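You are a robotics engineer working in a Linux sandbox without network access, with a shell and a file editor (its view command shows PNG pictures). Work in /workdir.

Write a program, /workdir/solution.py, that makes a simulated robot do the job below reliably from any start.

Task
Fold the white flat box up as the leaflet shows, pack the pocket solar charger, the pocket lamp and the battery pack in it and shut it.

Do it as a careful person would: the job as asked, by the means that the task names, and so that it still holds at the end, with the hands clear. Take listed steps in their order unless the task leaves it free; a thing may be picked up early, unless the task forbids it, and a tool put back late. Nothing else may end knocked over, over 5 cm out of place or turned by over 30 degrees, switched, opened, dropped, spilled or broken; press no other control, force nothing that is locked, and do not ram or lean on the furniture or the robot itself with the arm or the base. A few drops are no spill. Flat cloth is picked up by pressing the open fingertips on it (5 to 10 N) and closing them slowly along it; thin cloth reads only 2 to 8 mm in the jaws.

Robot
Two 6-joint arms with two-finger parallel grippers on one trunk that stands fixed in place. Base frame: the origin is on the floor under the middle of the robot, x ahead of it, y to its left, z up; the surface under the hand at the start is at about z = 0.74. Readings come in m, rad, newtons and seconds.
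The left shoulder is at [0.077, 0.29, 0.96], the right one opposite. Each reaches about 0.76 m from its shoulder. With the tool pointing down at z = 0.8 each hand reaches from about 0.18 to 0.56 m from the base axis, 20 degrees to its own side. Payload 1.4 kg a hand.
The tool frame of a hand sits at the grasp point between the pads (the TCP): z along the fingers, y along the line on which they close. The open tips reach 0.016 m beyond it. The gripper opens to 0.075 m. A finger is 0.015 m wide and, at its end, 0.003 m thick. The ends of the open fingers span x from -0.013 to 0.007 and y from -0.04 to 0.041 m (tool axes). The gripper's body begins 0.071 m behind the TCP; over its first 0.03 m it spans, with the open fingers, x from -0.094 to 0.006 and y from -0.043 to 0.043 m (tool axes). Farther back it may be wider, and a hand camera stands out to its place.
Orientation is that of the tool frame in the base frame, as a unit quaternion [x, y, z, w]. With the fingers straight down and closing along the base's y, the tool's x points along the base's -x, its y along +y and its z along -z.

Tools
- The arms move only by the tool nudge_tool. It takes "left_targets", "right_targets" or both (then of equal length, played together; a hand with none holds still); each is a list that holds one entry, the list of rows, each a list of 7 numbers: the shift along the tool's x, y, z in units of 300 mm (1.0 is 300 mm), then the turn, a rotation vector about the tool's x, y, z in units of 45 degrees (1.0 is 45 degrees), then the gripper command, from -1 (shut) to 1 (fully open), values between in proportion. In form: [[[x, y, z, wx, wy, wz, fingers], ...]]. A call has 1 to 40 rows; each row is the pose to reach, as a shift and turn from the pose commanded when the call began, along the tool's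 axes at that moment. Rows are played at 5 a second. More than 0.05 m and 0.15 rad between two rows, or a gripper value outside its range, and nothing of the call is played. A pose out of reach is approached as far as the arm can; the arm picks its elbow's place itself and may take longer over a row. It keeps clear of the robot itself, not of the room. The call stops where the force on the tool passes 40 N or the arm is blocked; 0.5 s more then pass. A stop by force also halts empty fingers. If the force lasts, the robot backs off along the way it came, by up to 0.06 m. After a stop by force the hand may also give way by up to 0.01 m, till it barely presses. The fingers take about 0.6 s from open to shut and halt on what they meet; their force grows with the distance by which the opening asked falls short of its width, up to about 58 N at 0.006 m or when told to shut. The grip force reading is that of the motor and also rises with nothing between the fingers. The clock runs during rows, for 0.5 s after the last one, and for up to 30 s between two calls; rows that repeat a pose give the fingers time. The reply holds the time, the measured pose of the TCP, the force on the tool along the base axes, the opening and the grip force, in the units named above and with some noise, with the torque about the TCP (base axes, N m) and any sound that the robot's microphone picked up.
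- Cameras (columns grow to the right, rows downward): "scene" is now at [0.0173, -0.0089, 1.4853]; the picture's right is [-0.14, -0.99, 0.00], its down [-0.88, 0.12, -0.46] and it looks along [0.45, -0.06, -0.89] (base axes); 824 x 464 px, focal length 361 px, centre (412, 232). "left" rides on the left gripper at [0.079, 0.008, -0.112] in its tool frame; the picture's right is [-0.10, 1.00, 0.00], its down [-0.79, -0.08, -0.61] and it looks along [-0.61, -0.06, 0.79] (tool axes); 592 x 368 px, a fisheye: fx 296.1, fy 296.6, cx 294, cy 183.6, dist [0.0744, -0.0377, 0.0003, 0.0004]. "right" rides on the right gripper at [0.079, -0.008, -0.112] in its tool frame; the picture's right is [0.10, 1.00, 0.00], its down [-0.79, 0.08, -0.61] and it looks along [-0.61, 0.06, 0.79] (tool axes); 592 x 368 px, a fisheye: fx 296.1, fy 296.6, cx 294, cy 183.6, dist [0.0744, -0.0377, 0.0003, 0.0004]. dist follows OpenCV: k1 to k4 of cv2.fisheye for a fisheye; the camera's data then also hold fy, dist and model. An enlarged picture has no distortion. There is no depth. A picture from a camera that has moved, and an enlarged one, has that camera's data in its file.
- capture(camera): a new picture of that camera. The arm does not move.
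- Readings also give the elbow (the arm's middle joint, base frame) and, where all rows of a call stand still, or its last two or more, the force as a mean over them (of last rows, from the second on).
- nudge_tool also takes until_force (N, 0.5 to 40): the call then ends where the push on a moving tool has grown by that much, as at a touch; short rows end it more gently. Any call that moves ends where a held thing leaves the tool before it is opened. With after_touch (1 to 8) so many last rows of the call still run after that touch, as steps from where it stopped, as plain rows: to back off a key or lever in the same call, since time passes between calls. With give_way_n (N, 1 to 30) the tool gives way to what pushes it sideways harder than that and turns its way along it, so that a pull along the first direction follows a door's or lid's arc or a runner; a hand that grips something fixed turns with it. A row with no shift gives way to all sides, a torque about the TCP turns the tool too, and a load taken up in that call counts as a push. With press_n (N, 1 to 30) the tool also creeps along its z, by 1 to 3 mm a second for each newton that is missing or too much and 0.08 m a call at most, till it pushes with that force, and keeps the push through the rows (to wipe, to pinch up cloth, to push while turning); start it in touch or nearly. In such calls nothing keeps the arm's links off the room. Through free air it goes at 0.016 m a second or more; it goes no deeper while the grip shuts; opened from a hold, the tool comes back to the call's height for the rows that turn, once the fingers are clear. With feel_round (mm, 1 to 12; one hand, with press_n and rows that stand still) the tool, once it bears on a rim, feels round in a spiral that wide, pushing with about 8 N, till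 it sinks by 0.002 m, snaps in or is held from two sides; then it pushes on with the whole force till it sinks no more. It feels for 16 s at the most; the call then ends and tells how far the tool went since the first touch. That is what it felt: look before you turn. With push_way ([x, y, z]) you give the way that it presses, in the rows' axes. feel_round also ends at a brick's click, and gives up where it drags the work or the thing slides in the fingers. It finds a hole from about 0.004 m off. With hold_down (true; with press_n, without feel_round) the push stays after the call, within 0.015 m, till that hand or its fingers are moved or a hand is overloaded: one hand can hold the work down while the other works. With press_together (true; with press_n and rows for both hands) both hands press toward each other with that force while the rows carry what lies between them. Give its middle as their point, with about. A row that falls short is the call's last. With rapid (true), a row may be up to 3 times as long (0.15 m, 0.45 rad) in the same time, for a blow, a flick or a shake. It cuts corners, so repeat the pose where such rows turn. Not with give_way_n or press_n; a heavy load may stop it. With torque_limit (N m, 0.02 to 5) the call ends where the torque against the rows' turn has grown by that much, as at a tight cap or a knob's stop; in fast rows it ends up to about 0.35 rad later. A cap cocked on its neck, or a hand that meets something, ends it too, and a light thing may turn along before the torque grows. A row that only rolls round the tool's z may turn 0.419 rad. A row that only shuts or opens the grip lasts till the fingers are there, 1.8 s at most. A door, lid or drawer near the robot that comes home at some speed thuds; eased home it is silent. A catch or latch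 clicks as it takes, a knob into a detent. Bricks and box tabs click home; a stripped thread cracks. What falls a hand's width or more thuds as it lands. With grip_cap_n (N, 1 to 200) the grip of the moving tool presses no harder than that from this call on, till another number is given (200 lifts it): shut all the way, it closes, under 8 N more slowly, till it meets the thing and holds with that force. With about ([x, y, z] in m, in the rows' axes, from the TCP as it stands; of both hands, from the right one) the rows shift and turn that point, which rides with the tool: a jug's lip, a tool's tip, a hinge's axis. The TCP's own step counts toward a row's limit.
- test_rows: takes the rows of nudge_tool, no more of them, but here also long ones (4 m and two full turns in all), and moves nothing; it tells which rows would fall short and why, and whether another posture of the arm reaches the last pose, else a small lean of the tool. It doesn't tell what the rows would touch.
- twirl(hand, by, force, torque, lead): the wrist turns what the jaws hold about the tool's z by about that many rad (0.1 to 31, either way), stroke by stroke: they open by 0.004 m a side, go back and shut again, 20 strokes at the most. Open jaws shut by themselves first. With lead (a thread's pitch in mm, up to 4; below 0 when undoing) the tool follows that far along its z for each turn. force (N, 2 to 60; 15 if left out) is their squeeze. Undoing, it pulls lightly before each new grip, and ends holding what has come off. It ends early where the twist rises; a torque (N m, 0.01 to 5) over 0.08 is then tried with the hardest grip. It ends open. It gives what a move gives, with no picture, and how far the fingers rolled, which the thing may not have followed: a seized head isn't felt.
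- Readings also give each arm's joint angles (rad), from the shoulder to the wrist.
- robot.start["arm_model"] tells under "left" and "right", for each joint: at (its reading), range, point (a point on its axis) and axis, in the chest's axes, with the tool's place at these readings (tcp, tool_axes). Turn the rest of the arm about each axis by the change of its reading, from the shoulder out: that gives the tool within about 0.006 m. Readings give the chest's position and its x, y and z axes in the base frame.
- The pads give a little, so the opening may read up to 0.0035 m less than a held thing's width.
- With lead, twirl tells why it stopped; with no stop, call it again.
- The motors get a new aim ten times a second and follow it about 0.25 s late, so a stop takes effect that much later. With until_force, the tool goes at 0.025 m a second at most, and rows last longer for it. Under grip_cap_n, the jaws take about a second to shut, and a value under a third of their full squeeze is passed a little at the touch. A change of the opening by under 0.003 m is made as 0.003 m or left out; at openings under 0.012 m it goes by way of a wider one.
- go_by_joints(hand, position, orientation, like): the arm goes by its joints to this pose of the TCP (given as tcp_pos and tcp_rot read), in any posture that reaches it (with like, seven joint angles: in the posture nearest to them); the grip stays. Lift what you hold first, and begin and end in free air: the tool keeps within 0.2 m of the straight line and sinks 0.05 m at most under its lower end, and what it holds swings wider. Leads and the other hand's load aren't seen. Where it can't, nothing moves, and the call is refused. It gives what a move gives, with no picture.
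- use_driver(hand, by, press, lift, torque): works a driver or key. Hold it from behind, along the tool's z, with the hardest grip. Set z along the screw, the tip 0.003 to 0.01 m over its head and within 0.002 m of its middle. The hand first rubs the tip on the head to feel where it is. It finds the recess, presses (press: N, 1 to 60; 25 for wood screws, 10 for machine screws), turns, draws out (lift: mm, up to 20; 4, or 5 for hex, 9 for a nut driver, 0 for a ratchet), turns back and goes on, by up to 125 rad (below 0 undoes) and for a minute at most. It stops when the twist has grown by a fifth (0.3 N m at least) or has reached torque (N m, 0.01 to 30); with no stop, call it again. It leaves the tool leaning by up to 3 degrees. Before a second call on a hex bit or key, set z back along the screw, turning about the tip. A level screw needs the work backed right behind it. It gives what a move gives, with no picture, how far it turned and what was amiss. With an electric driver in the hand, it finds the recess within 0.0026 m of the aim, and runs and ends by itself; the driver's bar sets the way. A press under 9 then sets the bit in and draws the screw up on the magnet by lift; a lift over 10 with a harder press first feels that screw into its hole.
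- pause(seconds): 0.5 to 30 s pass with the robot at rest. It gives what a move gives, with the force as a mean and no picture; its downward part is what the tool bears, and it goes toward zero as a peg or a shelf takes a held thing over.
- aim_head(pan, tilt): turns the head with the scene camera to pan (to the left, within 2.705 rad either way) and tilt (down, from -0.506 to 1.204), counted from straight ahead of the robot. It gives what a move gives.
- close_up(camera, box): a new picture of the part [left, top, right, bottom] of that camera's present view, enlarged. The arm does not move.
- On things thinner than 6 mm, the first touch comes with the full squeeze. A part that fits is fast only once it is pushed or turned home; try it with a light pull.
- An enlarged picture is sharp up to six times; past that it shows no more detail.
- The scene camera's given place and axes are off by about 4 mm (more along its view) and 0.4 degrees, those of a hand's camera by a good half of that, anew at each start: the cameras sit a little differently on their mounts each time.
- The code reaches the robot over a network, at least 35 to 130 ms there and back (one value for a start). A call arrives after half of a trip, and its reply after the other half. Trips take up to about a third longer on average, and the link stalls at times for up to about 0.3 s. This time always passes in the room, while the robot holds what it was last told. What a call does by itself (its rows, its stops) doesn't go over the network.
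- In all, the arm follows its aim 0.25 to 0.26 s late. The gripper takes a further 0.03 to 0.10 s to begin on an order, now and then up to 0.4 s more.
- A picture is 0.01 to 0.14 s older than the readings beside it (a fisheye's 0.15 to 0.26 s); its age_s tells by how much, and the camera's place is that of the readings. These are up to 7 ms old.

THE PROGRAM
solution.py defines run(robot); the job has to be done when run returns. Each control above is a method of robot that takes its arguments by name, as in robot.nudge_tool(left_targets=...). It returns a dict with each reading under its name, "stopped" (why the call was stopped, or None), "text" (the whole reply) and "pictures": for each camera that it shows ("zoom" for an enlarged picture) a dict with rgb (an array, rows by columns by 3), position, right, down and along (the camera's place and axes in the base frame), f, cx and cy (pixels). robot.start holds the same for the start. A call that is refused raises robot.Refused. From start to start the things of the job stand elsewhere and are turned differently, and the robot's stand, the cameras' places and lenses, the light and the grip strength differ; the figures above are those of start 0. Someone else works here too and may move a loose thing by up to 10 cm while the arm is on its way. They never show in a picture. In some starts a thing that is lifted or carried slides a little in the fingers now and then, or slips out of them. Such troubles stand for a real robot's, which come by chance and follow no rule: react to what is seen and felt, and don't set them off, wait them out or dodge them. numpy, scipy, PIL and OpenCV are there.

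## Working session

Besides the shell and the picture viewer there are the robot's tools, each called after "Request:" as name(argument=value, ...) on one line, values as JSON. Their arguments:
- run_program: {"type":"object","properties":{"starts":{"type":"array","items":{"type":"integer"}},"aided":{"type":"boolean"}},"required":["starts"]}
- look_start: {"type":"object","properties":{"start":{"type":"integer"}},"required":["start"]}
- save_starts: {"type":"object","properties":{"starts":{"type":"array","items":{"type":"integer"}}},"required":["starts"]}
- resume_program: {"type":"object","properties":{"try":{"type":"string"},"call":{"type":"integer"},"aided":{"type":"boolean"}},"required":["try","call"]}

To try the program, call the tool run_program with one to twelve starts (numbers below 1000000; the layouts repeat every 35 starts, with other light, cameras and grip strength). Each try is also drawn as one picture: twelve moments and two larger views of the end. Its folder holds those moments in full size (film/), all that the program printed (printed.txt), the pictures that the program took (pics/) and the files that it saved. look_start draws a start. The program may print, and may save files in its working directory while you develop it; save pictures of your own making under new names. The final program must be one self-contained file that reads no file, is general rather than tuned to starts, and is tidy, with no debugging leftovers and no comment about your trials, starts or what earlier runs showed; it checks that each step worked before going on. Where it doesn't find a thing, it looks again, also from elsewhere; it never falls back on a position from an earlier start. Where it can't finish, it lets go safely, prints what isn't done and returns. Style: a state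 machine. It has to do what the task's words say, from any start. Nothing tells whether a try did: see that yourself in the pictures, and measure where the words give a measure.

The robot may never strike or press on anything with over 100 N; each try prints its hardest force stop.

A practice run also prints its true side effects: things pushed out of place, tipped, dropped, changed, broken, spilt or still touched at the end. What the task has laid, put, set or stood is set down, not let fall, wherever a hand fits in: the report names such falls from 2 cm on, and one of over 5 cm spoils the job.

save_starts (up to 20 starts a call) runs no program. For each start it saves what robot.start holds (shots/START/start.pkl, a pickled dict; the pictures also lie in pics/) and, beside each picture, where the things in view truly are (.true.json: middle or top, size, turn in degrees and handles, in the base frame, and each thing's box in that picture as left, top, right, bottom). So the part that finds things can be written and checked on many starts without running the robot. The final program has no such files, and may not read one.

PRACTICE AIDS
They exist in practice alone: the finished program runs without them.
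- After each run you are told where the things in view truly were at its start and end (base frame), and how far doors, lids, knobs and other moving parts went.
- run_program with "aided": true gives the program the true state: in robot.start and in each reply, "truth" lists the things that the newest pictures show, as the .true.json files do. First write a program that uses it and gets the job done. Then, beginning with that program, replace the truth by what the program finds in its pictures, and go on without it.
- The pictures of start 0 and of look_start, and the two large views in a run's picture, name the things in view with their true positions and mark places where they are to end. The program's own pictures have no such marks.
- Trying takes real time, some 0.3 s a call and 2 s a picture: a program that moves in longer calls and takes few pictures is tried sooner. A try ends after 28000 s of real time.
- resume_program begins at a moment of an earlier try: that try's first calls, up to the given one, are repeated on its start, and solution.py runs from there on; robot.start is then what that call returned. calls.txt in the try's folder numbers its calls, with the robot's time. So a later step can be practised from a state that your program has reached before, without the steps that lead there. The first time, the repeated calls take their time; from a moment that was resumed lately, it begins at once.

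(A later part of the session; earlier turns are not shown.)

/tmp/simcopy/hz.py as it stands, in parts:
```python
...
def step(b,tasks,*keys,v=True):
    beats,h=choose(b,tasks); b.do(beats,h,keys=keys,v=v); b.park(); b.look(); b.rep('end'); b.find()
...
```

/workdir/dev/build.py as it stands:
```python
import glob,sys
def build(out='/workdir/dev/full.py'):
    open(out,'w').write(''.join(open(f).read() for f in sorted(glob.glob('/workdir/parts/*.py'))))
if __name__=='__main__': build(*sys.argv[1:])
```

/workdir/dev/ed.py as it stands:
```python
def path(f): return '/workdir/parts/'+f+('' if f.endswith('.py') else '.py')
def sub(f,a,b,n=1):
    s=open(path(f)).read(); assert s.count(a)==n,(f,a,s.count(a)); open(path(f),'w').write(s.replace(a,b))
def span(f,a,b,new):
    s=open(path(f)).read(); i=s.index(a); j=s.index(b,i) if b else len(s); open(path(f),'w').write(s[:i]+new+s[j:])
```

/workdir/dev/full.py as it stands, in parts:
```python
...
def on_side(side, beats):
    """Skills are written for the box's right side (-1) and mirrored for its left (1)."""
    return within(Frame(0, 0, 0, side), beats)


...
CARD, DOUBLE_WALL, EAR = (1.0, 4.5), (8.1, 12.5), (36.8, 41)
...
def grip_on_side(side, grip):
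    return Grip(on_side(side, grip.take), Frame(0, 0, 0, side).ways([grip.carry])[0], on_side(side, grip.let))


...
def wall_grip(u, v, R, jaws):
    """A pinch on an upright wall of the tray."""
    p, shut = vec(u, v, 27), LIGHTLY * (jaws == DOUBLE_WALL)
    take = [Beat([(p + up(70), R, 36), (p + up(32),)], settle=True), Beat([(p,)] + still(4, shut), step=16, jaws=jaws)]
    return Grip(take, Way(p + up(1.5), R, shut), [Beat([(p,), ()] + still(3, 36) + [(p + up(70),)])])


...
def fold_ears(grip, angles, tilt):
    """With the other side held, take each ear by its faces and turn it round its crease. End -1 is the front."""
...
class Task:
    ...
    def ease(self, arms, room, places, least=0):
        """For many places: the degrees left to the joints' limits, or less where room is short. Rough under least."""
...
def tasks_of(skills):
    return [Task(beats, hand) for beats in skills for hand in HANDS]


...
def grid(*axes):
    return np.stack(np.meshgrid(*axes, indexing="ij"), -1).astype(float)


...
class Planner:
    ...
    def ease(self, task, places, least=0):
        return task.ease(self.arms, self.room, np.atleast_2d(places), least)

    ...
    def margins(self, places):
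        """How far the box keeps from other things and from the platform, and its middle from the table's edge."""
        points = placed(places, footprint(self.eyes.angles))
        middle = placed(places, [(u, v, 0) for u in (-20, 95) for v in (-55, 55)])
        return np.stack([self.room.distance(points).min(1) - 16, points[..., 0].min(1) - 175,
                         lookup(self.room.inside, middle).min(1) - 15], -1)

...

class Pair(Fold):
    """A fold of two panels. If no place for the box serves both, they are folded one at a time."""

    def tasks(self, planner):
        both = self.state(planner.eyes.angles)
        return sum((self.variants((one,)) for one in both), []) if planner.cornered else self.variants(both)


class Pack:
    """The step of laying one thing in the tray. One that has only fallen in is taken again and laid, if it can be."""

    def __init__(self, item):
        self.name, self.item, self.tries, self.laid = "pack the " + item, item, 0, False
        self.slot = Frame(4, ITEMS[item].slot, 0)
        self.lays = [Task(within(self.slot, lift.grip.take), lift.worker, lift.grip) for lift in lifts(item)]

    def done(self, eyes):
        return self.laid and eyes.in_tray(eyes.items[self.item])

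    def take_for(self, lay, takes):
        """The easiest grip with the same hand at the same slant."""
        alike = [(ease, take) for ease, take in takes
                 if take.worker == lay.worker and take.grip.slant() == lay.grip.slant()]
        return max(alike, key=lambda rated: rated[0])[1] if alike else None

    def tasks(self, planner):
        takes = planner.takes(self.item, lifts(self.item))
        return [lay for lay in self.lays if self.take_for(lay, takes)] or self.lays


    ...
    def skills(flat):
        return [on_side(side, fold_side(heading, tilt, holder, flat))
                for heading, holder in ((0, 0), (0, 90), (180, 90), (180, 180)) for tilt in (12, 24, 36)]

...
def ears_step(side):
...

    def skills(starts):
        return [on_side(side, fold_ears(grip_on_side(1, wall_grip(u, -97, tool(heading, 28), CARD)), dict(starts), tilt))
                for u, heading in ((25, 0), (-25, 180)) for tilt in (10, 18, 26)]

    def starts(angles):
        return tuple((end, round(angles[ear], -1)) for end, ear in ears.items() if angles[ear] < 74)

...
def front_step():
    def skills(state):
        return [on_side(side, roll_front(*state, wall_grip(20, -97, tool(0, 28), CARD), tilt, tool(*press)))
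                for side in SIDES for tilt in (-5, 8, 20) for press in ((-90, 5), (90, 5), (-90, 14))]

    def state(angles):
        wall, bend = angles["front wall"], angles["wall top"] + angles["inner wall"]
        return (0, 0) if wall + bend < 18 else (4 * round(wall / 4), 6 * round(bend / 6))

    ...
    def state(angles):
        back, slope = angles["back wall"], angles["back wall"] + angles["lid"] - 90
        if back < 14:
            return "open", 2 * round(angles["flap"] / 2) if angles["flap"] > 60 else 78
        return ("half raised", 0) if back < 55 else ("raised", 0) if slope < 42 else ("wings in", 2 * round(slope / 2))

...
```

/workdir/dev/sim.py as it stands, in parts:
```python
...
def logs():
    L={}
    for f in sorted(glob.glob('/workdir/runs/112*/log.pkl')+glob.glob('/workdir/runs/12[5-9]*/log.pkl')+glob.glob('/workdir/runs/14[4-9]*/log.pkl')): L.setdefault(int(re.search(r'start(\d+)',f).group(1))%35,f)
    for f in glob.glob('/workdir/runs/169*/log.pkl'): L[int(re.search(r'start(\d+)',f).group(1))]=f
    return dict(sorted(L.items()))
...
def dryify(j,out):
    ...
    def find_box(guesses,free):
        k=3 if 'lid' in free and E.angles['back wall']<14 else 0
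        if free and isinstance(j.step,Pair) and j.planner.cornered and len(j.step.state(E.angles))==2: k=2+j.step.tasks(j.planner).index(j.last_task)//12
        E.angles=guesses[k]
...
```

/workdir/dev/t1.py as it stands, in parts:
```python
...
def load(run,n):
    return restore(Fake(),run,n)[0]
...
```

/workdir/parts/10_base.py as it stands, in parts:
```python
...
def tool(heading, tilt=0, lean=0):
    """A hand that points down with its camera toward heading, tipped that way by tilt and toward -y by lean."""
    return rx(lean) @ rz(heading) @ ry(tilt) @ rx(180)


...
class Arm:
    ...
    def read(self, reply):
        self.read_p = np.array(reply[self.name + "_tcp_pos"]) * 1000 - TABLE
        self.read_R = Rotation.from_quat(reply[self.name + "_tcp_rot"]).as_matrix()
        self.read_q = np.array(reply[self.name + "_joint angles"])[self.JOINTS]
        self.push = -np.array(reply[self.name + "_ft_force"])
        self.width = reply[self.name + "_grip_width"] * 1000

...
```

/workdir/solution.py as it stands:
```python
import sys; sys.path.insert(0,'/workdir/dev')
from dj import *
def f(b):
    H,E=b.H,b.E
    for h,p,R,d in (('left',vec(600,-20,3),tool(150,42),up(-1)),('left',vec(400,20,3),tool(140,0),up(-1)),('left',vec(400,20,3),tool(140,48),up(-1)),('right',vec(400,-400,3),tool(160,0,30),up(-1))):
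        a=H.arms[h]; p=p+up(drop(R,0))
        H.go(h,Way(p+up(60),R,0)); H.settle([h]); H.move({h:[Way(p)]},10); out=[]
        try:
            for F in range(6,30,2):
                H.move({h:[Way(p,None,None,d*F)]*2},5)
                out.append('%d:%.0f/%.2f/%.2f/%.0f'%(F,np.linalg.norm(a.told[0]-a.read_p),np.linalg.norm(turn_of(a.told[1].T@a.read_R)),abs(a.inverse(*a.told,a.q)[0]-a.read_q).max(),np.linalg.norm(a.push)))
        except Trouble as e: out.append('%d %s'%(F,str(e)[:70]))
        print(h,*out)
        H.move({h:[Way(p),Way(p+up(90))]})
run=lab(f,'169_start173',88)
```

```bash
cd /workdir/dev; cat > t2.py <<'E'
from t1 import *
j=load('173_start197',359); P=j.planner
pl=grid(np.arange(220,640,20),np.arange(-460,260,20),np.arange(-180,180,10)).reshape(-1,3)
m=P.margins(pl); pl=pl[(m>=0).all(1)]
for ends in ({-1:-10},{1:-10},{-1:-10,1:-10}):
  print(ends)
  for u,heading,ht in ((25,0,28),(-25,180,28),(25,0,42),(-25,180,42),(25,0,10),(-25,180,10),(-25,0,42),(25,180,42)):
    o=[]
    for tilt in (2,10,18,26,36):
        T=tasks_of([on_side(1,fold_ears(grip_on_side(1,wall_grip(u,-97,tool(heading,ht),CARD)),ends,tilt))])
        e=np.max([P.ease(t,pl) for t in T],0); o.append('%d/%.0f'%((e>3).sum(),e.max()))
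    print('  ',u,heading,ht,*o)
E
python3 t2.py
```

```text
{-1: -10}
   25 0 28 1/6 1/4 0/2 0/2 0/2
   -25 180 28 0/-0 0/-0 0/3 0/-0 0/-0
   25 0 42 30/14 27/15 17/14 10/14 6/9
   -25 180 42 0/-0 0/-0 0/3 0/-0 0/-0
   25 0 10 0/-0 0/-0 0/-0 0/-0 0/-0
   -25 180 10 0/-0 0/-0 0/3 0/-0 0/-0
   -25 0 42 8/6 8/10 6/7 3/7 2/7
   25 180 42 0/-0 0/-0 0/3 0/-0 0/-0
{1: -10}
   25 0 28 0/-0 0/2 0/-0 0/-0 0/-0
   -25 180 28 0/-0 2/7 7/13 5/12 3/12
   25 0 42 0/-0 4/8 1/8 0/2 0/-0
   -25 180 42 0/-0 2/7 7/13 5/12 3/12
   25 0 10 0/-0 0/-0 0/-0 0/-0 0/-0
   -25 180 10 0/-0 2/7 9/13 8/12 4/12
   -25 0 42 0/-0 1/4 0/1 0/1 0/-0
   25 180 42 0/-0 2/7 9/13 8/12 4/12
{-1: -10, 1: -10}
   25 0 28 0/-0 0/2 0/-0 0/-0 0/-0
   -25 180 28 0/-0 0/-0 0/1 0/-0 0/-0
   25 0 42 0/-0 4/8 1/8 0/2 0/-0
   -25 180 42 0/-0 0/-0 0/1 0/-0 0/-0
   25 0 10 0/-0 0/-0 0/-0 0/-0 0/-0
   -25 180 10 0/-0 0/-0 0/1 0/-0 0/-0
   -25 0 42 0/-0 1/4 0/1 0/1 0/-0
   25 180 42 0/-0 0/-0 0/1 0/-0 0/-0
```

```bash
cd /workdir/dev; cat > t0.py <<'E'
from ed import *
span('50_job','class Pair(','class Pack','''class Pair(Fold):
    """A fold of two panels. If no place for the box serves, the holder may lean more and they may go one at a time."""

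    def tasks(self, planner):
        both = self.state(planner.eyes.angles)
        states = itertools.product(dict.fromkeys([both, *zip(both)]), (28, 42)) if planner.cornered else [(both, 28)]
        return [task for state in states for task in self.variants(state)]


''')
span('50_job','    def skills(starts):','    def starts(','''    def skills(state):
        holds = [grip_on_side(1, wall_grip(u, -97, tool(heading, state[1]), CARD)) for u, heading in ((25, 0), (-25, 180))]
        return [on_side(side, fold_ears(hold, dict(state[0]), tilt)) for hold in holds for tilt in (10, 18, 26)]

''')
s=open('sim.py').read()
s=s.replace("k=2+j.step.tasks(j.planner).index(j.last_task)//12","k=[0,2,3][j.step.tasks(j.planner).index(j.last_task)//24]").replace("runs/169*/log.pkl","runs/1[67][39]_*/log.pkl")
open('sim.py','w').write(s)
E
python3 t0.py; cd ..; python3 dev/build.py; cd dev; python3 -c "import dj"; (N=1 timeout 400 python3 sim.py 22 162 197 208)
```

```text
22 ok 1003s cpu38 Sr0:l(322,-387) Sr0:b(367,-343) Hr(357,-250,-36) Hr(398,-247,-5) Sr0:l(280,-480) Sr30:b(360,-520) rs11 Sl0:s(280,-20) Hr(433,-263,116) Hr(453,-242,166) ls4 Hr(433,-123,-135) re14 cornered Sl30:s(305,-160) Hr(370,-180,97) Sr15:s(420,-440) le10 Hr(360,-165,47) le11 Hr(373,-186,77) li8 f12 Hr(311,-138,16) rw12 lw16 sc20 l19 Hr(351,-153,45) bp15 l6 l6
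162 ok 993s cpu33 Sr0:l(312,-387) Sr0:b(357,-342) Hr(346,-249,-36) Hr(388,-227,-5) Sr0:l(280,-460) Sr30:b(360,-520) rs10 Sl0:s(280,-20) Hr(442,-262,116) Hr(463,-242,167) ls8 Hr(422,-142,-144) re12 cornered Sl30:s(289,-157) Hr(359,-179,97) Sr15:s(400,-440) le6 Hr(350,-164,47) le12 Hr(362,-186,77) li8 f12 Hr(301,-137,16) rw10 lw11 sc7 l14 Hr(341,-172,56) bp17 l6 l6
197 ok 976s cpu37 Sr0:l(324,-395) Sr0:b(369,-350) Hr(358,-258,-45) Hr(379,-235,-5) Sr0:l(280,-460) Sr30:b(360,-520) rs9 Sl0:s(280,-20) Hr(414,-271,116) Hr(474,-230,167) ls8 Hr(414,-151,-134) re9 cornered Hr(411,-188,-53) Hr(363,-193,37) le13 Hr(388,-216,17) le3 Sr15:s(520,-360) Hr(392,-219,68) li3 lw16 f7 Hr(395,-223,117) rw11 sc20 l20 bp20 Hr(375,-204,67) l5 l6
208 ok 834s cpu36 Sl46:l(600,100) Sl52:b(400,80) Hr(488,-194,152) rs9 ls11 Hr(424,-167,-47) re4 Sr46:s(400,-460) Hr(423,-147,33) le10 Sr15:b(560,-420) Hr(422,-148,63) li8 lw17 f20 Hl(398,-113,3) rw10 sc20 l12 bp20 Hl(483,-36,64) l5 l6
```

Request:
run_program(starts=[175,176,178], aided=true)

```text
start 175: the program crashed; ended at 0 s after 0 calls; force stops 0; side effects: none; picture: runs/175_start175/film.png
truly, at the start (base frame, m): white flat box middle [0.402, -0.119, 0.741], turned -92.0 degrees; pocket solar charger middle [0.283, 0.058, 0.748], turned -95.0 degrees; white flat box inside top [0.403, -0.12, 0.743], turned -92.0 degrees; pocket lamp middle [0.39, 0.094, 0.749], turned -91.0 degrees; battery pack middle [0.571, 0.057, 0.749], turned -32.0 degrees; white flat box inner wall middle [0.271, -0.114, 0.741], turned to -0.0 degrees (shut 90.0, open 0.0); white flat box left front ear middle [0.325, 0.003, 0.741], turned to -0.0 degrees (shut 90.0, open 0.0); white flat box wall top middle [0.297, -0.115, 0.741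], turned to -0.0 degrees (shut 90.0, open 0.0); white flat box left side middle [0.407, 0.0, 0.741], turned to 0.0 degrees (shut 90.0, open 0.0); white flat box front wall middle [0.322, -0.116, 0.741], turned to -0.0 degrees (shut 90.0, open 0.0); white flat box left back ear middle [0.485, -0.004, 0.741], turned to 0.0 degrees (shut 90.0, open 0.0); white flat box right front ear middle [0.315, -0.235, 0.741], turned to -0.0 degrees (shut 90.0, open 0.0); white flat box right side middle [0.397, -0.239, 0.741], turned to 0.0 degrees (shut 90.0, open 0.0); white flat box left lid wing middle [0.562, -0.018, 0.741], turned to 0.0 degrees (shut 90.0, open 0.0); white flat box back wall middle [0.481, -0.123, 0.741], turned to -0.0 degrees (shut 90.0, open 0.0); white flat box right back ear middle [0.475, -0.242, 0.741], turned to 0.0 degrees (shut 90.0, open 0.0)
truly, at the end (base frame, m): white flat box middle [0.402, -0.119, 0.741], turned -92.0 degrees; pocket solar charger middle [0.283, 0.058, 0.748], turned -95.0 degrees; white flat box inside top [0.403, -0.12, 0.743], turned -92.0 degrees; pocket lamp middle [0.39, 0.094, 0.749], turned -91.0 degrees; battery pack middle [0.571, 0.057, 0.749], turned -32.0 degrees; white flat box inner wall middle [0.271, -0.114, 0.741], turned to -0.0 degrees (shut 90.0, open 0.0); white flat box left front ear middle [0.325, 0.003, 0.741], turned to -0.0 degrees (shut 90.0, open 0.0); white flat box wall top middle [0.297, -0.115, 0.741], turned to -0.0 degrees (shut 90.0, open 0.0); white flat box left side middle [0.407, 0.0, 0.741], turned to 0.0 degrees (shut 90.0, open 0.0); white flat box front wall middle [0.322, -0.116, 0.741], turned to -0.0 degrees (shut 90.0, open 0.0); white flat box left back ear middle [0.485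, -0.004, 0.741], turned to 0.0 degrees (shut 90.0, open 0.0); white flat box right front ear middle [0.315, -0.235, 0.741], turned to -0.0 degrees (shut 90.0, open 0.0); white flat box right side middle [0.397, -0.239, 0.741], turned to 0.0 degrees (shut 90.0, open 0.0); white flat box left lid wing middle [0.562, -0.018, 0.741], turned to 0.0 degrees (shut 90.0, open 0.0); white flat box back wall middle [0.481, -0.123, 0.741], turned to -0.0 degrees (shut 90.0, open 0.0); white flat box right back ear middle [0.475, -0.242, 0.741], turned to 0.0 degrees (shut 90.0, open 0.0)
truly, parts that move: white flat box inner wall turns from 90 (shut) to 0 (open) degrees: -0 at the start, -0 to -0 on the way, -0 at the end; white flat box left front ear turns from 90 (shut) to 0 (open) degrees: -0 at the start, -0 to -0 on the way, -0 at the end; white flat box wall top turns from 90 (shut) to 0 (open) degrees: -0 at the start, -0 to -0 on the way, -0 at the end; white flat box left side turns from 90 (shut) to 0 (open) degrees: 0 at the start, 0 to 0 on the way, 0 at the end; white flat box front wall turns from 90 (shut) to 0 (open) degrees: -0 at the start, -0 to -0 on the way, -0 at the end; white flat box left back ear turns from 90 (shut) to 0 (open) degrees: 0 at the start, 0 to 0 on the way, 0 at the end; white flat box right front ear turns from 90 (shut) to 0 (open) degrees: -0 at the start, -0 to -0 on the way, -0 at the end; white flat box right side turns from 90 (shut) to 0 (open) degrees: 0 at the start, 0 to 0 on the way, 0 at the end
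Traceback (most recent call last):
  File "/workdir/dev/dj.py", line 130, in g
    b=Lab(robot,run,n)
  File "/workdir/dev/dj.py", line 117, in __init__
    def __init__(s,robot,run,n): s.j,s.r=restore(robot,run,n); s.H,s.E=s.j.hands,s.j.eyes
                                         ~~~~~~~^^^^^^^^^^^^^
  File "/workdir/dev/dj.py", line 81, in restore
    if 'white flat box' in r.truth and abs(tf(r.truth['white flat box'])-tf(truth['white flat box'])).max()>15: raise RuntimeError('replay diverged')
                                                                                                                ^^^^^^^^^^^^^^^^^^^^^^^^^^^^^^^^^^^^^
RuntimeError: replay diverged

start 176: the program crashed; ended at 0 s after 0 calls; force stops 0; side effects: none; picture: runs/175_start176/film.png
truly, at the start (base frame, m): white flat box middle [0.478, -0.026, 0.741], turned -96.0 degrees; pocket solar charger middle [0.323, 0.115, 0.748], turned -90.0 degrees; white flat box inside top [0.48, -0.026, 0.743], turned -96.0 degrees; pocket lamp middle [0.53, 0.168, 0.749], turned -122.0 degrees; battery pack middle [0.634, 0.125, 0.749], turned -157.0 degrees; white flat box left front ear middle [0.41, 0.102, 0.741], turned to -0.0 degrees (shut 90.0, open 0.0); white flat box inner wall middle [0.349, -0.011, 0.741], turned to -0.0 degrees (shut 90.0, open 0.0); white flat box right front ear middle [0.384, -0.135, 0.741], turned to -0.0 degrees (shut 90.0, open 0.0); white flat box wall top middle [0.374, -0.014, 0.741], turned to -0.0 degrees (shut 90.0, open 0.0); white flat box front wall middle [0.4, -0.017, 0.741], turned to -0.0 degrees (shut 90.0, open 0.0); white flat box left side middle [0.492, 0.093, 0.741], turned to 0.0 degrees (shut 90.0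, open 0.0); white flat box right side middle [0.465, -0.144, 0.741], turned to 0.0 degrees (shut 90.0, open 0.0); white flat box left back ear middle [0.57, 0.084, 0.741], turned to 0.0 degrees (shut 90.0, open 0.0); white flat box right back ear middle [0.543, -0.152, 0.741], turned to 0.0 degrees (shut 90.0, open 0.0); white flat box back wall middle [0.557, -0.034, 0.741], turned to -0.0 degrees (shut 90.0, open 0.0); white flat box left lid wing middle [0.645, 0.065, 0.741], turned to 0.0 degrees (shut 90.0, open 0.0)
truly, at the end (base frame, m): white flat box middle [0.478, -0.026, 0.741], turned -96.0 degrees; pocket solar charger middle [0.323, 0.115, 0.748], turned -90.0 degrees; white flat box inside top [0.48, -0.026, 0.743], turned -96.0 degrees; pocket lamp middle [0.53, 0.168, 0.749], turned -122.0 degrees; battery pack middle [0.634, 0.125, 0.749], turned -157.0 degrees; white flat box left front ear middle [0.41, 0.102, 0.741], turned to -0.0 degrees (shut 90.0, open 0.0); white flat box inner wall middle [0.349, -0.011, 0.741], turned to -0.0 degrees (shut 90.0, open 0.0); white flat box right front ear middle [0.384, -0.135, 0.741], turned to -0.0 degrees (shut 90.0, open 0.0); white flat box wall top middle [0.374, -0.014, 0.741], turned to -0.0 degrees (shut 90.0, open 0.0); white flat box front wall middle [0.4, -0.017, 0.741], turned to -0.0 degrees (shut 90.0, open 0.0); white flat box left side middle [0.492, 0.093, 0.741], turned to 0.0 degrees (shut 90.0, open 0.0); white flat box right side middle [0.465, -0.144, 0.741], turned to 0.0 degrees (shut 90.0, open 0.0); white flat box left back ear middle [0.57, 0.084, 0.741], turned to 0.0 degrees (shut 90.0, open 0.0); white flat box right back ear middle [0.543, -0.152, 0.741], turned to 0.0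 degrees (shut 90.0, open 0.0); white flat box back wall middle [0.557, -0.034, 0.741], turned to -0.0 degrees (shut 90.0, open 0.0); white flat box left lid wing middle [0.645, 0.065, 0.741], turned to 0.0 degrees (shut 90.0, open 0.0)
truly, parts that move: white flat box left front ear turns from 90 (shut) to 0 (open) degrees: -0 at the start, -0 to -0 on the way, -0 at the end; white flat box inner wall turns from 90 (shut) to 0 (open) degrees: -0 at the start, -0 to -0 on the way, -0 at the end; white flat box right front ear turns from 90 (shut) to 0 (open) degrees: -0 at the start, -0 to -0 on the way, -0 at the end; white flat box wall top turns from 90 (shut) to 0 (open) degrees: -0 at the start, -0 to -0 on the way, -0 at the end; white flat box front wall turns from 90 (shut) to 0 (open) degrees: -0 at the start, -0 to -0 on the way, -0 at the end; white flat box left side turns from 90 (shut) to 0 (open) degrees: 0 at the start, 0 to 0 on the way, 0 at the end; white flat box right side turns from 90 (shut) to 0 (open) degrees: 0 at the start, 0 to 0 on the way, 0 at the end; white flat box left back ear turns from 90 (shut) to 0 (open) degrees: 0 at the start, 0 to 0 on the way, 0 at the end
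Traceback (most recent call last):
  File "/workdir/dev/dj.py", line 130, in g
    b=Lab(robot,run,n)
  File "/workdir/dev/dj.py", line 117, in __init__
    def __init__(s,robot,run,n): s.j,s.r=restore(robot,run,n); s.H,s.E=s.j.hands,s.j.eyes
                                         ~~~~~~~^^^^^^^^^^^^^
  File "/workdir/dev/dj.py", line 81, in restore
    if 'white flat box' in r.truth and abs(tf(r.truth['white flat box'])-tf(truth['white flat box'])).max()>15: raise RuntimeError('replay diverged')
                                                                                                                ^^^^^^^^^^^^^^^^^^^^^^^^^^^^^^^^^^^^^
RuntimeError: replay diverged

start 178: the program crashed; ended at 0 s after 0 calls; force stops 0; side effects: none; picture: runs/175_start178/film.png
truly, at the start (base frame, m): white flat box middle [0.417, -0.206, 0.741], turned -78.0 degrees; pocket solar charger middle [0.338, 0.082, 0.748], turned -82.0 degrees; white flat box inside top [0.419, -0.205, 0.743], turned -78.0 degrees; pocket lamp middle [0.36, -0.007, 0.749], turned -152.0 degrees; battery pack middle [0.615, 0.063, 0.749], turned -157.0 degrees; white flat box left front ear middle [0.312, -0.106, 0.741], turned to -0.0 degrees (shut 90.0, open 0.0); white flat box wall top middle [0.314, -0.228, 0.741], turned to -0.0 degrees (shut 90.0, open 0.0); white flat box inner wall middle [0.289, -0.233, 0.741], turned to -0.0 degrees (shut 90.0, open 0.0); white flat box front wall middle [0.339, -0.222, 0.741], turned to -0.0 degrees (shut 90.0, open 0.0); white flat box left side middle [0.392, -0.089, 0.741], turned to 0.0 degrees (shut 90.0, open 0.0); white flat box right front ear middle [0.362, -0.339, 0.741], turned to -0.0 degrees (shut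 90.0, open 0.0); white flat box left back ear middle [0.469, -0.073, 0.741], turned to 0.0 degrees (shut 90.0, open 0.0); white flat box back wall middle [0.494, -0.189, 0.741], turned to -0.0 degrees (shut 90.0, open 0.0); white flat box right side middle [0.442, -0.322, 0.741], turned to 0.0 degrees (shut 90.0, open 0.0); white flat box right back ear middle [0.519, -0.306, 0.741], turned to 0.0 degrees (shut 90.0, open 0.0); white flat box left lid wing middle [0.547, -0.068, 0.741], turned to 0.0 degrees (shut 90.0, open 0.0)
truly, at the end (base frame, m): white flat box middle [0.417, -0.206, 0.741], turned -78.0 degrees; pocket solar charger middle [0.338, 0.082, 0.748], turned -82.0 degrees; white flat box inside top [0.419, -0.205, 0.743], turned -78.0 degrees; pocket lamp middle [0.36, -0.007, 0.749], turned -152.0 degrees; battery pack middle [0.615, 0.063, 0.749], turned -157.0 degrees; white flat box left front ear middle [0.312, -0.106, 0.741], turned to -0.0 degrees (shut 90.0, open 0.0); white flat box wall top middle [0.314, -0.228, 0.741], turned to -0.0 degrees (shut 90.0, open 0.0); white flat box inner wall middle [0.289, -0.233, 0.741], turned to -0.0 degrees (shut 90.0, open 0.0); white flat box front wall middle [0.339, -0.222, 0.741], turned to -0.0 degrees (shut 90.0, open 0.0); white flat box left side middle [0.392, -0.089, 0.741], turned to 0.0 degrees (shut 90.0, open 0.0); white flat box right front ear middle [0.362, -0.339, 0.741], turned to -0.0 degrees (shut 90.0, open 0.0); white flat box left back ear middle [0.469, -0.073, 0.741], turned to 0.0 degrees (shut 90.0, open 0.0); white flat box back wall middle [0.494, -0.189, 0.741], turned to -0.0 degrees (shut 90.0, open 0.0); white flat box right side middle [0.442, -0.322, 0.741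], turned to 0.0 degrees (shut 90.0, open 0.0); white flat box right back ear middle [0.519, -0.306, 0.741], turned to 0.0 degrees (shut 90.0, open 0.0); white flat box left lid wing middle [0.547, -0.068, 0.741], turned to 0.0 degrees (shut 90.0, open 0.0)
truly, parts that move: white flat box left front ear turns from 90 (shut) to 0 (open) degrees: -0 at the start, -0 to -0 on the way, -0 at the end; white flat box wall top turns from 90 (shut) to 0 (open) degrees: -0 at the start, -0 to -0 on the way, -0 at the end; white flat box inner wall turns from 90 (shut) to 0 (open) degrees: -0 at the start, -0 to -0 on the way, -0 at the end; white flat box front wall turns from 90 (shut) to 0 (open) degrees: -0 at the start, -0 to -0 on the way, -0 at the end; white flat box left side turns from 90 (shut) to 0 (open) degrees: 0 at the start, 0 to 0 on the way, 0 at the end; white flat box right front ear turns from 90 (shut) to 0 (open) degrees: -0 at the start, -0 to -0 on the way, -0 at the end; white flat box left back ear turns from 90 (shut) to 0 (open) degrees: 0 at the start, 0 to 0 on the way, 0 at the end; white flat box back wall turns from 90 (shut) to 0 (open) degrees: -0 at the start, -0 to -0 on the way, -0 at the end
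Traceback (most recent call last):
  File "/workdir/dev/dj.py", line 130, in g
    b=Lab(robot,run,n)
  File "/workdir/dev/dj.py", line 117, in __init__
    def __init__(s,robot,run,n): s.j,s.r=restore(robot,run,n); s.H,s.E=s.j.hands,s.j.eyes
                                         ~~~~~~~^^^^^^^^^^^^^
  File "/workdir/dev/dj.py", line 81, in restore
    if 'white flat box' in r.truth and abs(tf(r.truth['white flat box'])-tf(truth['white flat box'])).max()>15: raise RuntimeError('replay diverged')
                                                                                                                ^^^^^^^^^^^^^^^^^^^^^^^^^^^^^^^^^^^^^
RuntimeError: replay diverged
```

```bash
cd /workdir; cat > dev/fullrun.sh <<'E'
#!/bin/bash
cd /workdir; python3 dev/build.py; printf "import sys; sys.path.insert(0,'/workdir/dev')\nfrom dj import *\n" > solution.py; python3 -c "import solution; print(solution.run)"; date
E
chmod +x dev/fullrun.sh; dev/fullrun.sh
```

```text
<function run at 0x7f2aecc17920>
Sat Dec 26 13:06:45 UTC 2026
```

Request:
run_program(starts=[175,176,178], aided=true)

```text
start 175: the program ran to its end; ended at 1084 s after 518 calls; force stops 0; side effects: none; picture: runs/176_start175/film.png
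truly, at the start (base frame, m): white flat box middle [0.402, -0.119, 0.741], turned -92.0 degrees; pocket solar charger middle [0.283, 0.058, 0.748], turned -95.0 degrees; white flat box inside top [0.403, -0.12, 0.743], turned -92.0 degrees; pocket lamp middle [0.39, 0.094, 0.749], turned -91.0 degrees; battery pack middle [0.571, 0.057, 0.749], turned -32.0 degrees; white flat box inner wall middle [0.271, -0.114, 0.741], turned to -0.0 degrees (shut 90.0, open 0.0); white flat box left front ear middle [0.325, 0.003, 0.741], turned to -0.0 degrees (shut 90.0, open 0.0); white flat box wall top middle [0.297, -0.115, 0.741], turned to -0.0 degrees (shut 90.0, open 0.0); white flat box left side middle [0.407, 0.0, 0.741], turned to 0.0 degrees (shut 90.0, open 0.0); white flat box front wall middle [0.322, -0.116, 0.741], turned to -0.0 degrees (shut 90.0, open 0.0); white flat box left back ear middle [0.485, -0.004, 0.741], turned to 0.0 degrees (shut 90.0, open 0.0); white flat box right front ear middle [0.315, -0.235, 0.741], turned to -0.0 degrees (shut 90.0, open 0.0); white flat box right side middle [0.397, -0.239, 0.741], turned to 0.0 degrees (shut 90.0, open 0.0); white flat box left lid wing middle [0.562, -0.018, 0.741], turned to 0.0 degrees (shut 90.0, open 0.0); white flat box back wall middle [0.481, -0.123, 0.741], turned to -0.0 degrees (shut 90.0, open 0.0); white flat box right back ear middle [0.475, -0.242, 0.741], turned to 0.0 degrees (shut 90.0, open 0.0)
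truly, at the end (base frame, m): white flat box middle [0.348, 0.053, 0.741], turned -147.0 degrees; pocket solar charger middle [0.31, 0.016, 0.751], turned 35.0 degrees; white flat box inside top [0.349, 0.052, 0.743], turned -147.0 degrees; pocket lamp middle [0.358, 0.049, 0.752], turned 35.0 degrees; battery pack middle [0.403, 0.077, 0.752], turned 32.0 degrees; white flat box left front ear middle [0.376, 0.135, 0.764], turned to 89.6 degrees (shut 90.0, open 0.0); white flat box wall top middle [0.319, 0.098, 0.787], turned to 84.8 degrees (shut 90.0, open 0.0); box leaflet middle [0.624, -0.565, 0.873], turned -95.0 degrees; white flat box front wall middle [0.317, 0.101, 0.764], turned to 89.4 degrees (shut 90.0, open 0.0); white flat box inner wall middle [0.321, 0.095, 0.765], turned to 94.3 degrees (shut 90.0, open 0.0); red plug middle [0.277, -0.832, 0.746], turned 0.0 degrees; white flat box lid flap middle [0.323, 0.092, 0.762], turned to 87.1 degrees (shut 90.0, open 0.0); white flat box left side middle [0.429, 0.106, 0.764], turned to 90.2 degrees (shut 90.0, open 0.0); white flat box left lid wing middle [0.428, 0.101, 0.767], turned to 87.7 degrees (shut 90.0, open 0.0)
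truly, parts that move: white flat box inner wall turns from 90 (shut) to 0 (open) degrees: -0 at the start, -0 to 108 on the way, 94.3 at the end; white flat box left front ear turns from 90 (shut) to 0 (open) degrees: -0 at the start, -26.2 to 152.3 on the way, 89.6 at the end; white flat box wall top turns from 90 (shut) to 0 (open) degrees: -0 at the start, -0 to 98.5 on the way, 84.8 at the end; white flat box left side turns from 90 (shut) to 0 (open) degrees: 0 at the start, -0.3 to 145.6 on the way, 90.2 at the end; white flat box front wall turns from 90 (shut) to 0 (open) degrees: -0 at the start, -0.4 to 90.8 on the way, 89.4 at the end; white flat box left back ear turns from 90 (shut) to 0 (open) degrees: 0 at the start, -26.1 to 151.8 on the way, 90 at the end; white flat box right front ear turns from 90 (shut) to 0 (open) degrees: -0 at the start, -27.9 to 152.4 on the way, 89.6 at the end; white flat box right side turns from 90 (shut) to 0 (open) degrees: 0 at the start, -0.1 to 146.6 on the way, 90.6 at the end
Sr42:b(460,-440) rs/r20 [rs84 rfe-12 rbe-12] Sr15:s(280,-420) Hr(408,-121,-30) ls/l5 [ls84 lfe-10 lbe-10] Hr(408,-136,-52) re/r13 [rfe87 rbe89] Sr15:l(380,-440) Hr(430,-31,58) le/l12 [lfe88 lbe89] li/r8 [fw87 wt91 iw93] lw/l20 [lw56] f/l8 [fl81] Hl(347,49,-55) rw/r8 [rw54] sc/r20 l/r20 bp/r7 l/r6 [bw70/50 lid10/35] l/r6 [bw83/90 lid75/67] l/r15 [bw89 lid110/93] The box is folded, packed and shut.
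t1084

start 176: the program ran to its end; ended at 1053 s after 507 calls; force stops 0; side effects: none; picture: runs/176_start176/film.png
truly, at the start (base frame, m): white flat box middle [0.478, -0.026, 0.741], turned -96.0 degrees; pocket solar charger middle [0.323, 0.115, 0.748], turned -90.0 degrees; white flat box inside top [0.48, -0.026, 0.743], turned -96.0 degrees; pocket lamp middle [0.53, 0.168, 0.749], turned -122.0 degrees; battery pack middle [0.634, 0.125, 0.749], turned -157.0 degrees; white flat box left front ear middle [0.41, 0.102, 0.741], turned to -0.0 degrees (shut 90.0, open 0.0); white flat box inner wall middle [0.349, -0.011, 0.741], turned to -0.0 degrees (shut 90.0, open 0.0); white flat box right front ear middle [0.384, -0.135, 0.741], turned to -0.0 degrees (shut 90.0, open 0.0); white flat box wall top middle [0.374, -0.014, 0.741], turned to -0.0 degrees (shut 90.0, open 0.0); white flat box front wall middle [0.4, -0.017, 0.741], turned to -0.0 degrees (shut 90.0, open 0.0); white flat box left side middle [0.492, 0.093, 0.741], turned to 0.0 degrees (shut 90.0, open 0.0); white flat box right side middle [0.465, -0.144, 0.741], turned to 0.0 degrees (shut 90.0, open 0.0); white flat box left back ear middle [0.57, 0.084, 0.741], turned to 0.0 degrees (shut 90.0, open 0.0); white flat box right back ear middle [0.543, -0.152, 0.741], turned to 0.0 degrees (shut 90.0, open 0.0); white flat box back wall middle [0.557, -0.034, 0.741], turned to -0.0 degrees (shut 90.0, open 0.0); white flat box left lid wing middle [0.645, 0.065, 0.741], turned to 0.0 degrees (shut 90.0, open 0.0)
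truly, at the end (base frame, m): white flat box middle [0.363, -0.06, 0.741], turned -30.0 degrees; white flat box inside top [0.364, -0.058, 0.743], turned -30.0 degrees; battery pack middle [0.324, -0.03, 0.752], turned 150.0 degrees; yellow plug middle [0.387, -0.727, 0.746], turned 0.0 degrees; box leaflet middle [0.6, -0.428, 0.873], turned -83.0 degrees; white plug middle [0.447, -0.747, 0.746], turned 0.0 degrees; white flat box lid flap middle [0.333, -0.111, 0.788], turned to 48.8 degrees (shut 90.0, open 0.0); white flat box wall top middle [0.336, -0.106, 0.787], turned to 86.1 degrees (shut 90.0, open 0.0); white flat box front wall middle [0.334, -0.109, 0.764], turned to 89.4 degrees (shut 90.0, open 0.0)
truly, parts that move: white flat box left front ear turns from 90 (shut) to 0 (open) degrees: -0 at the start, -22.3 to 151.9 on the way, 89.6 at the end; white flat box inner wall turns from 90 (shut) to 0 (open) degrees: -0 at the start, -0 to 103.7 on the way, 92.9 at the end; white flat box right front ear turns from 90 (shut) to 0 (open) degrees: -0 at the start, -21.4 to 152.5 on the way, 89.6 at the end; white flat box wall top turns from 90 (shut) to 0 (open) degrees: -0 at the start, -0 to 98.4 on the way, 86.1 at the end; white flat box front wall turns from 90 (shut) to 0 (open) degrees: -0 at the start, -0.5 to 91.1 on the way, 89.4 at the end; white flat box left side turns from 90 (shut) to 0 (open) degrees: 0 at the start, -0.3 to 144.2 on the way, 90.5 at the end; white flat box right side turns from 90 (shut) to 0 (open) degrees: 0 at the start, 0 to 143.8 on the way, 90.4 at the end; white flat box left back ear turns from 90 (shut) to 0 (open) degrees: 0 at the start, -22.2 to 151.3 on the way, 89.6 at the end
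Sl42:b(640,200) ls/l3 [ls84 lfe-8 lbe-8] Hl(363,-48,11) rs/r6 [rs83 rfe-8 rbe-8] Hr(404,-88,23) le/l11 [lfe88 lbe88] Sr15:s(300,-420) Hl(422,34,-58) re/r14 [rfe88 rbe88] li/l8 [fw89 wt94 iw91] rw/r12 [rw54] Hr(348,-118,43) lw/l15 [lw55] f/l6 [fl78] sc/r20 l/l8 bp/l20 Hr(368,-62,51) l/l6 [bw70/51 lid12/37] l/l6 [bw90 lid72] l/l13 [bw68/90 lid128/82] l/r20 [bw67/90 lid129/83] LOOP
Not done: shut the lid.
t1053

start 178: the program ran to its end; ended at 1120 s after 570 calls; force stops 0; side effects: none; picture: runs/176_start178/film.png
truly, at the start (base frame, m): white flat box middle [0.417, -0.206, 0.741], turned -78.0 degrees; pocket solar charger middle [0.338, 0.082, 0.748], turned -82.0 degrees; white flat box inside top [0.419, -0.205, 0.743], turned -78.0 degrees; pocket lamp middle [0.36, -0.007, 0.749], turned -152.0 degrees; battery pack middle [0.615, 0.063, 0.749], turned -157.0 degrees; white flat box left front ear middle [0.312, -0.106, 0.741], turned to -0.0 degrees (shut 90.0, open 0.0); white flat box wall top middle [0.314, -0.228, 0.741], turned to -0.0 degrees (shut 90.0, open 0.0); white flat box inner wall middle [0.289, -0.233, 0.741], turned to -0.0 degrees (shut 90.0, open 0.0); white flat box front wall middle [0.339, -0.222, 0.741], turned to -0.0 degrees (shut 90.0, open 0.0); white flat box left side middle [0.392, -0.089, 0.741], turned to 0.0 degrees (shut 90.0, open 0.0); white flat box right front ear middle [0.362, -0.339, 0.741], turned to -0.0 degrees (shut 90.0, open 0.0); white flat box left back ear middle [0.469, -0.073, 0.741], turned to 0.0 degrees (shut 90.0, open 0.0); white flat box back wall middle [0.494, -0.189, 0.741], turned to -0.0 degrees (shut 90.0, open 0.0); white flat box right side middle [0.442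, -0.322, 0.741], turned to 0.0 degrees (shut 90.0, open 0.0); white flat box right back ear middle [0.519, -0.306, 0.741], turned to 0.0 degrees (shut 90.0, open 0.0); white flat box left lid wing middle [0.547, -0.068, 0.741], turned to 0.0 degrees (shut 90.0, open 0.0)
truly, at the end (base frame, m): white flat box middle [0.388, -0.077, 0.741], turned -160.0 degrees; white flat box inside top [0.388, -0.079, 0.743], turned -160.0 degrees; battery pack middle [0.445, -0.065, 0.752], turned 21.0 degrees; white flat box right back ear middle [0.339, -0.151, 0.764], turned to 89.9 degrees (shut 90.0, open 0.0); white flat box right lid wing middle [0.302, -0.112, 0.771], turned to 87.4 degrees (shut 90.0, open 0.0); white flat box right side middle [0.297, -0.11, 0.764], turned to 89.0 degrees (shut 90.0, open 0.0); white flat box back wall middle [0.407, -0.131, 0.764], turned to 88.0 degrees (shut 90.0, open 0.0); white flat box lid middle [0.39, -0.083, 0.787], turned to 91.7 degrees (shut 90.0, open 0.0); box leaflet middle [0.668, -0.542, 0.873], turned -85.0 degrees
truly, parts that move: white flat box left front ear turns from 90 (shut) to 0 (open) degrees: -0 at the start, -26.5 to 152 on the way, 89.6 at the end; white flat box wall top turns from 90 (shut) to 0 (open) degrees: -0 at the start, -0 to 98.6 on the way, 84.1 at the end; white flat box inner wall turns from 90 (shut) to 0 (open) degrees: -0 at the start, -0 to 108 on the way, 94.9 at the end; white flat box front wall turns from 90 (shut) to 0 (open) degrees: -0 at the start, -0 to 91 on the way, 89.4 at the end; white flat box left side turns from 90 (shut) to 0 (open) degrees: 0 at the start, -1.5 to 145.7 on the way, 88.7 at the end; white flat box right front ear turns from 90 (shut) to 0 (open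) degrees: -0 at the start, -26.1 to 151.8 on the way, 89.6 at the end; white flat box left back ear turns from 90 (shut) to 0 (open) degrees: 0 at the start, -26.5 to 151.2 on the way, 89.4 at the end; white flat box back wall turns from 90 (shut) to 0 (open) degrees: -0 at the start, -3.8 to 90.6 on the way, 88 at the end
Sl42:b(580,100) Hr(356,-230,11) rs/r11 [rs84 rfe-12 rbe-9] Sr0:l(440,-580) Sr0:s(340,-500) Hr(406,-36,-36) ls/l9 [ls84 lfe-9 lbe-10] re/r12 [rfe88 rbe89] Sl30:b(600,100) Sr53:b(480,-440) #243 While in 'shift': the right jaws read 33.1 mm.
Sl42:b(300,-300) Hr(421,-20,60) le/l11 [lfe88 lbe89] li/r8 [fw87 wt96/88 iw90] lw/l18 [lw55] f/l12 [fl80] Hr(386,-80,-62) Sr0:b(320,-420) rw/r10 [rw55] sc/r20 l/r20 bp/r20 l/r3 [bw85 lid52] l/r6 [bw87 lid107/92] The box is folded, packed and shut.
t1120
```

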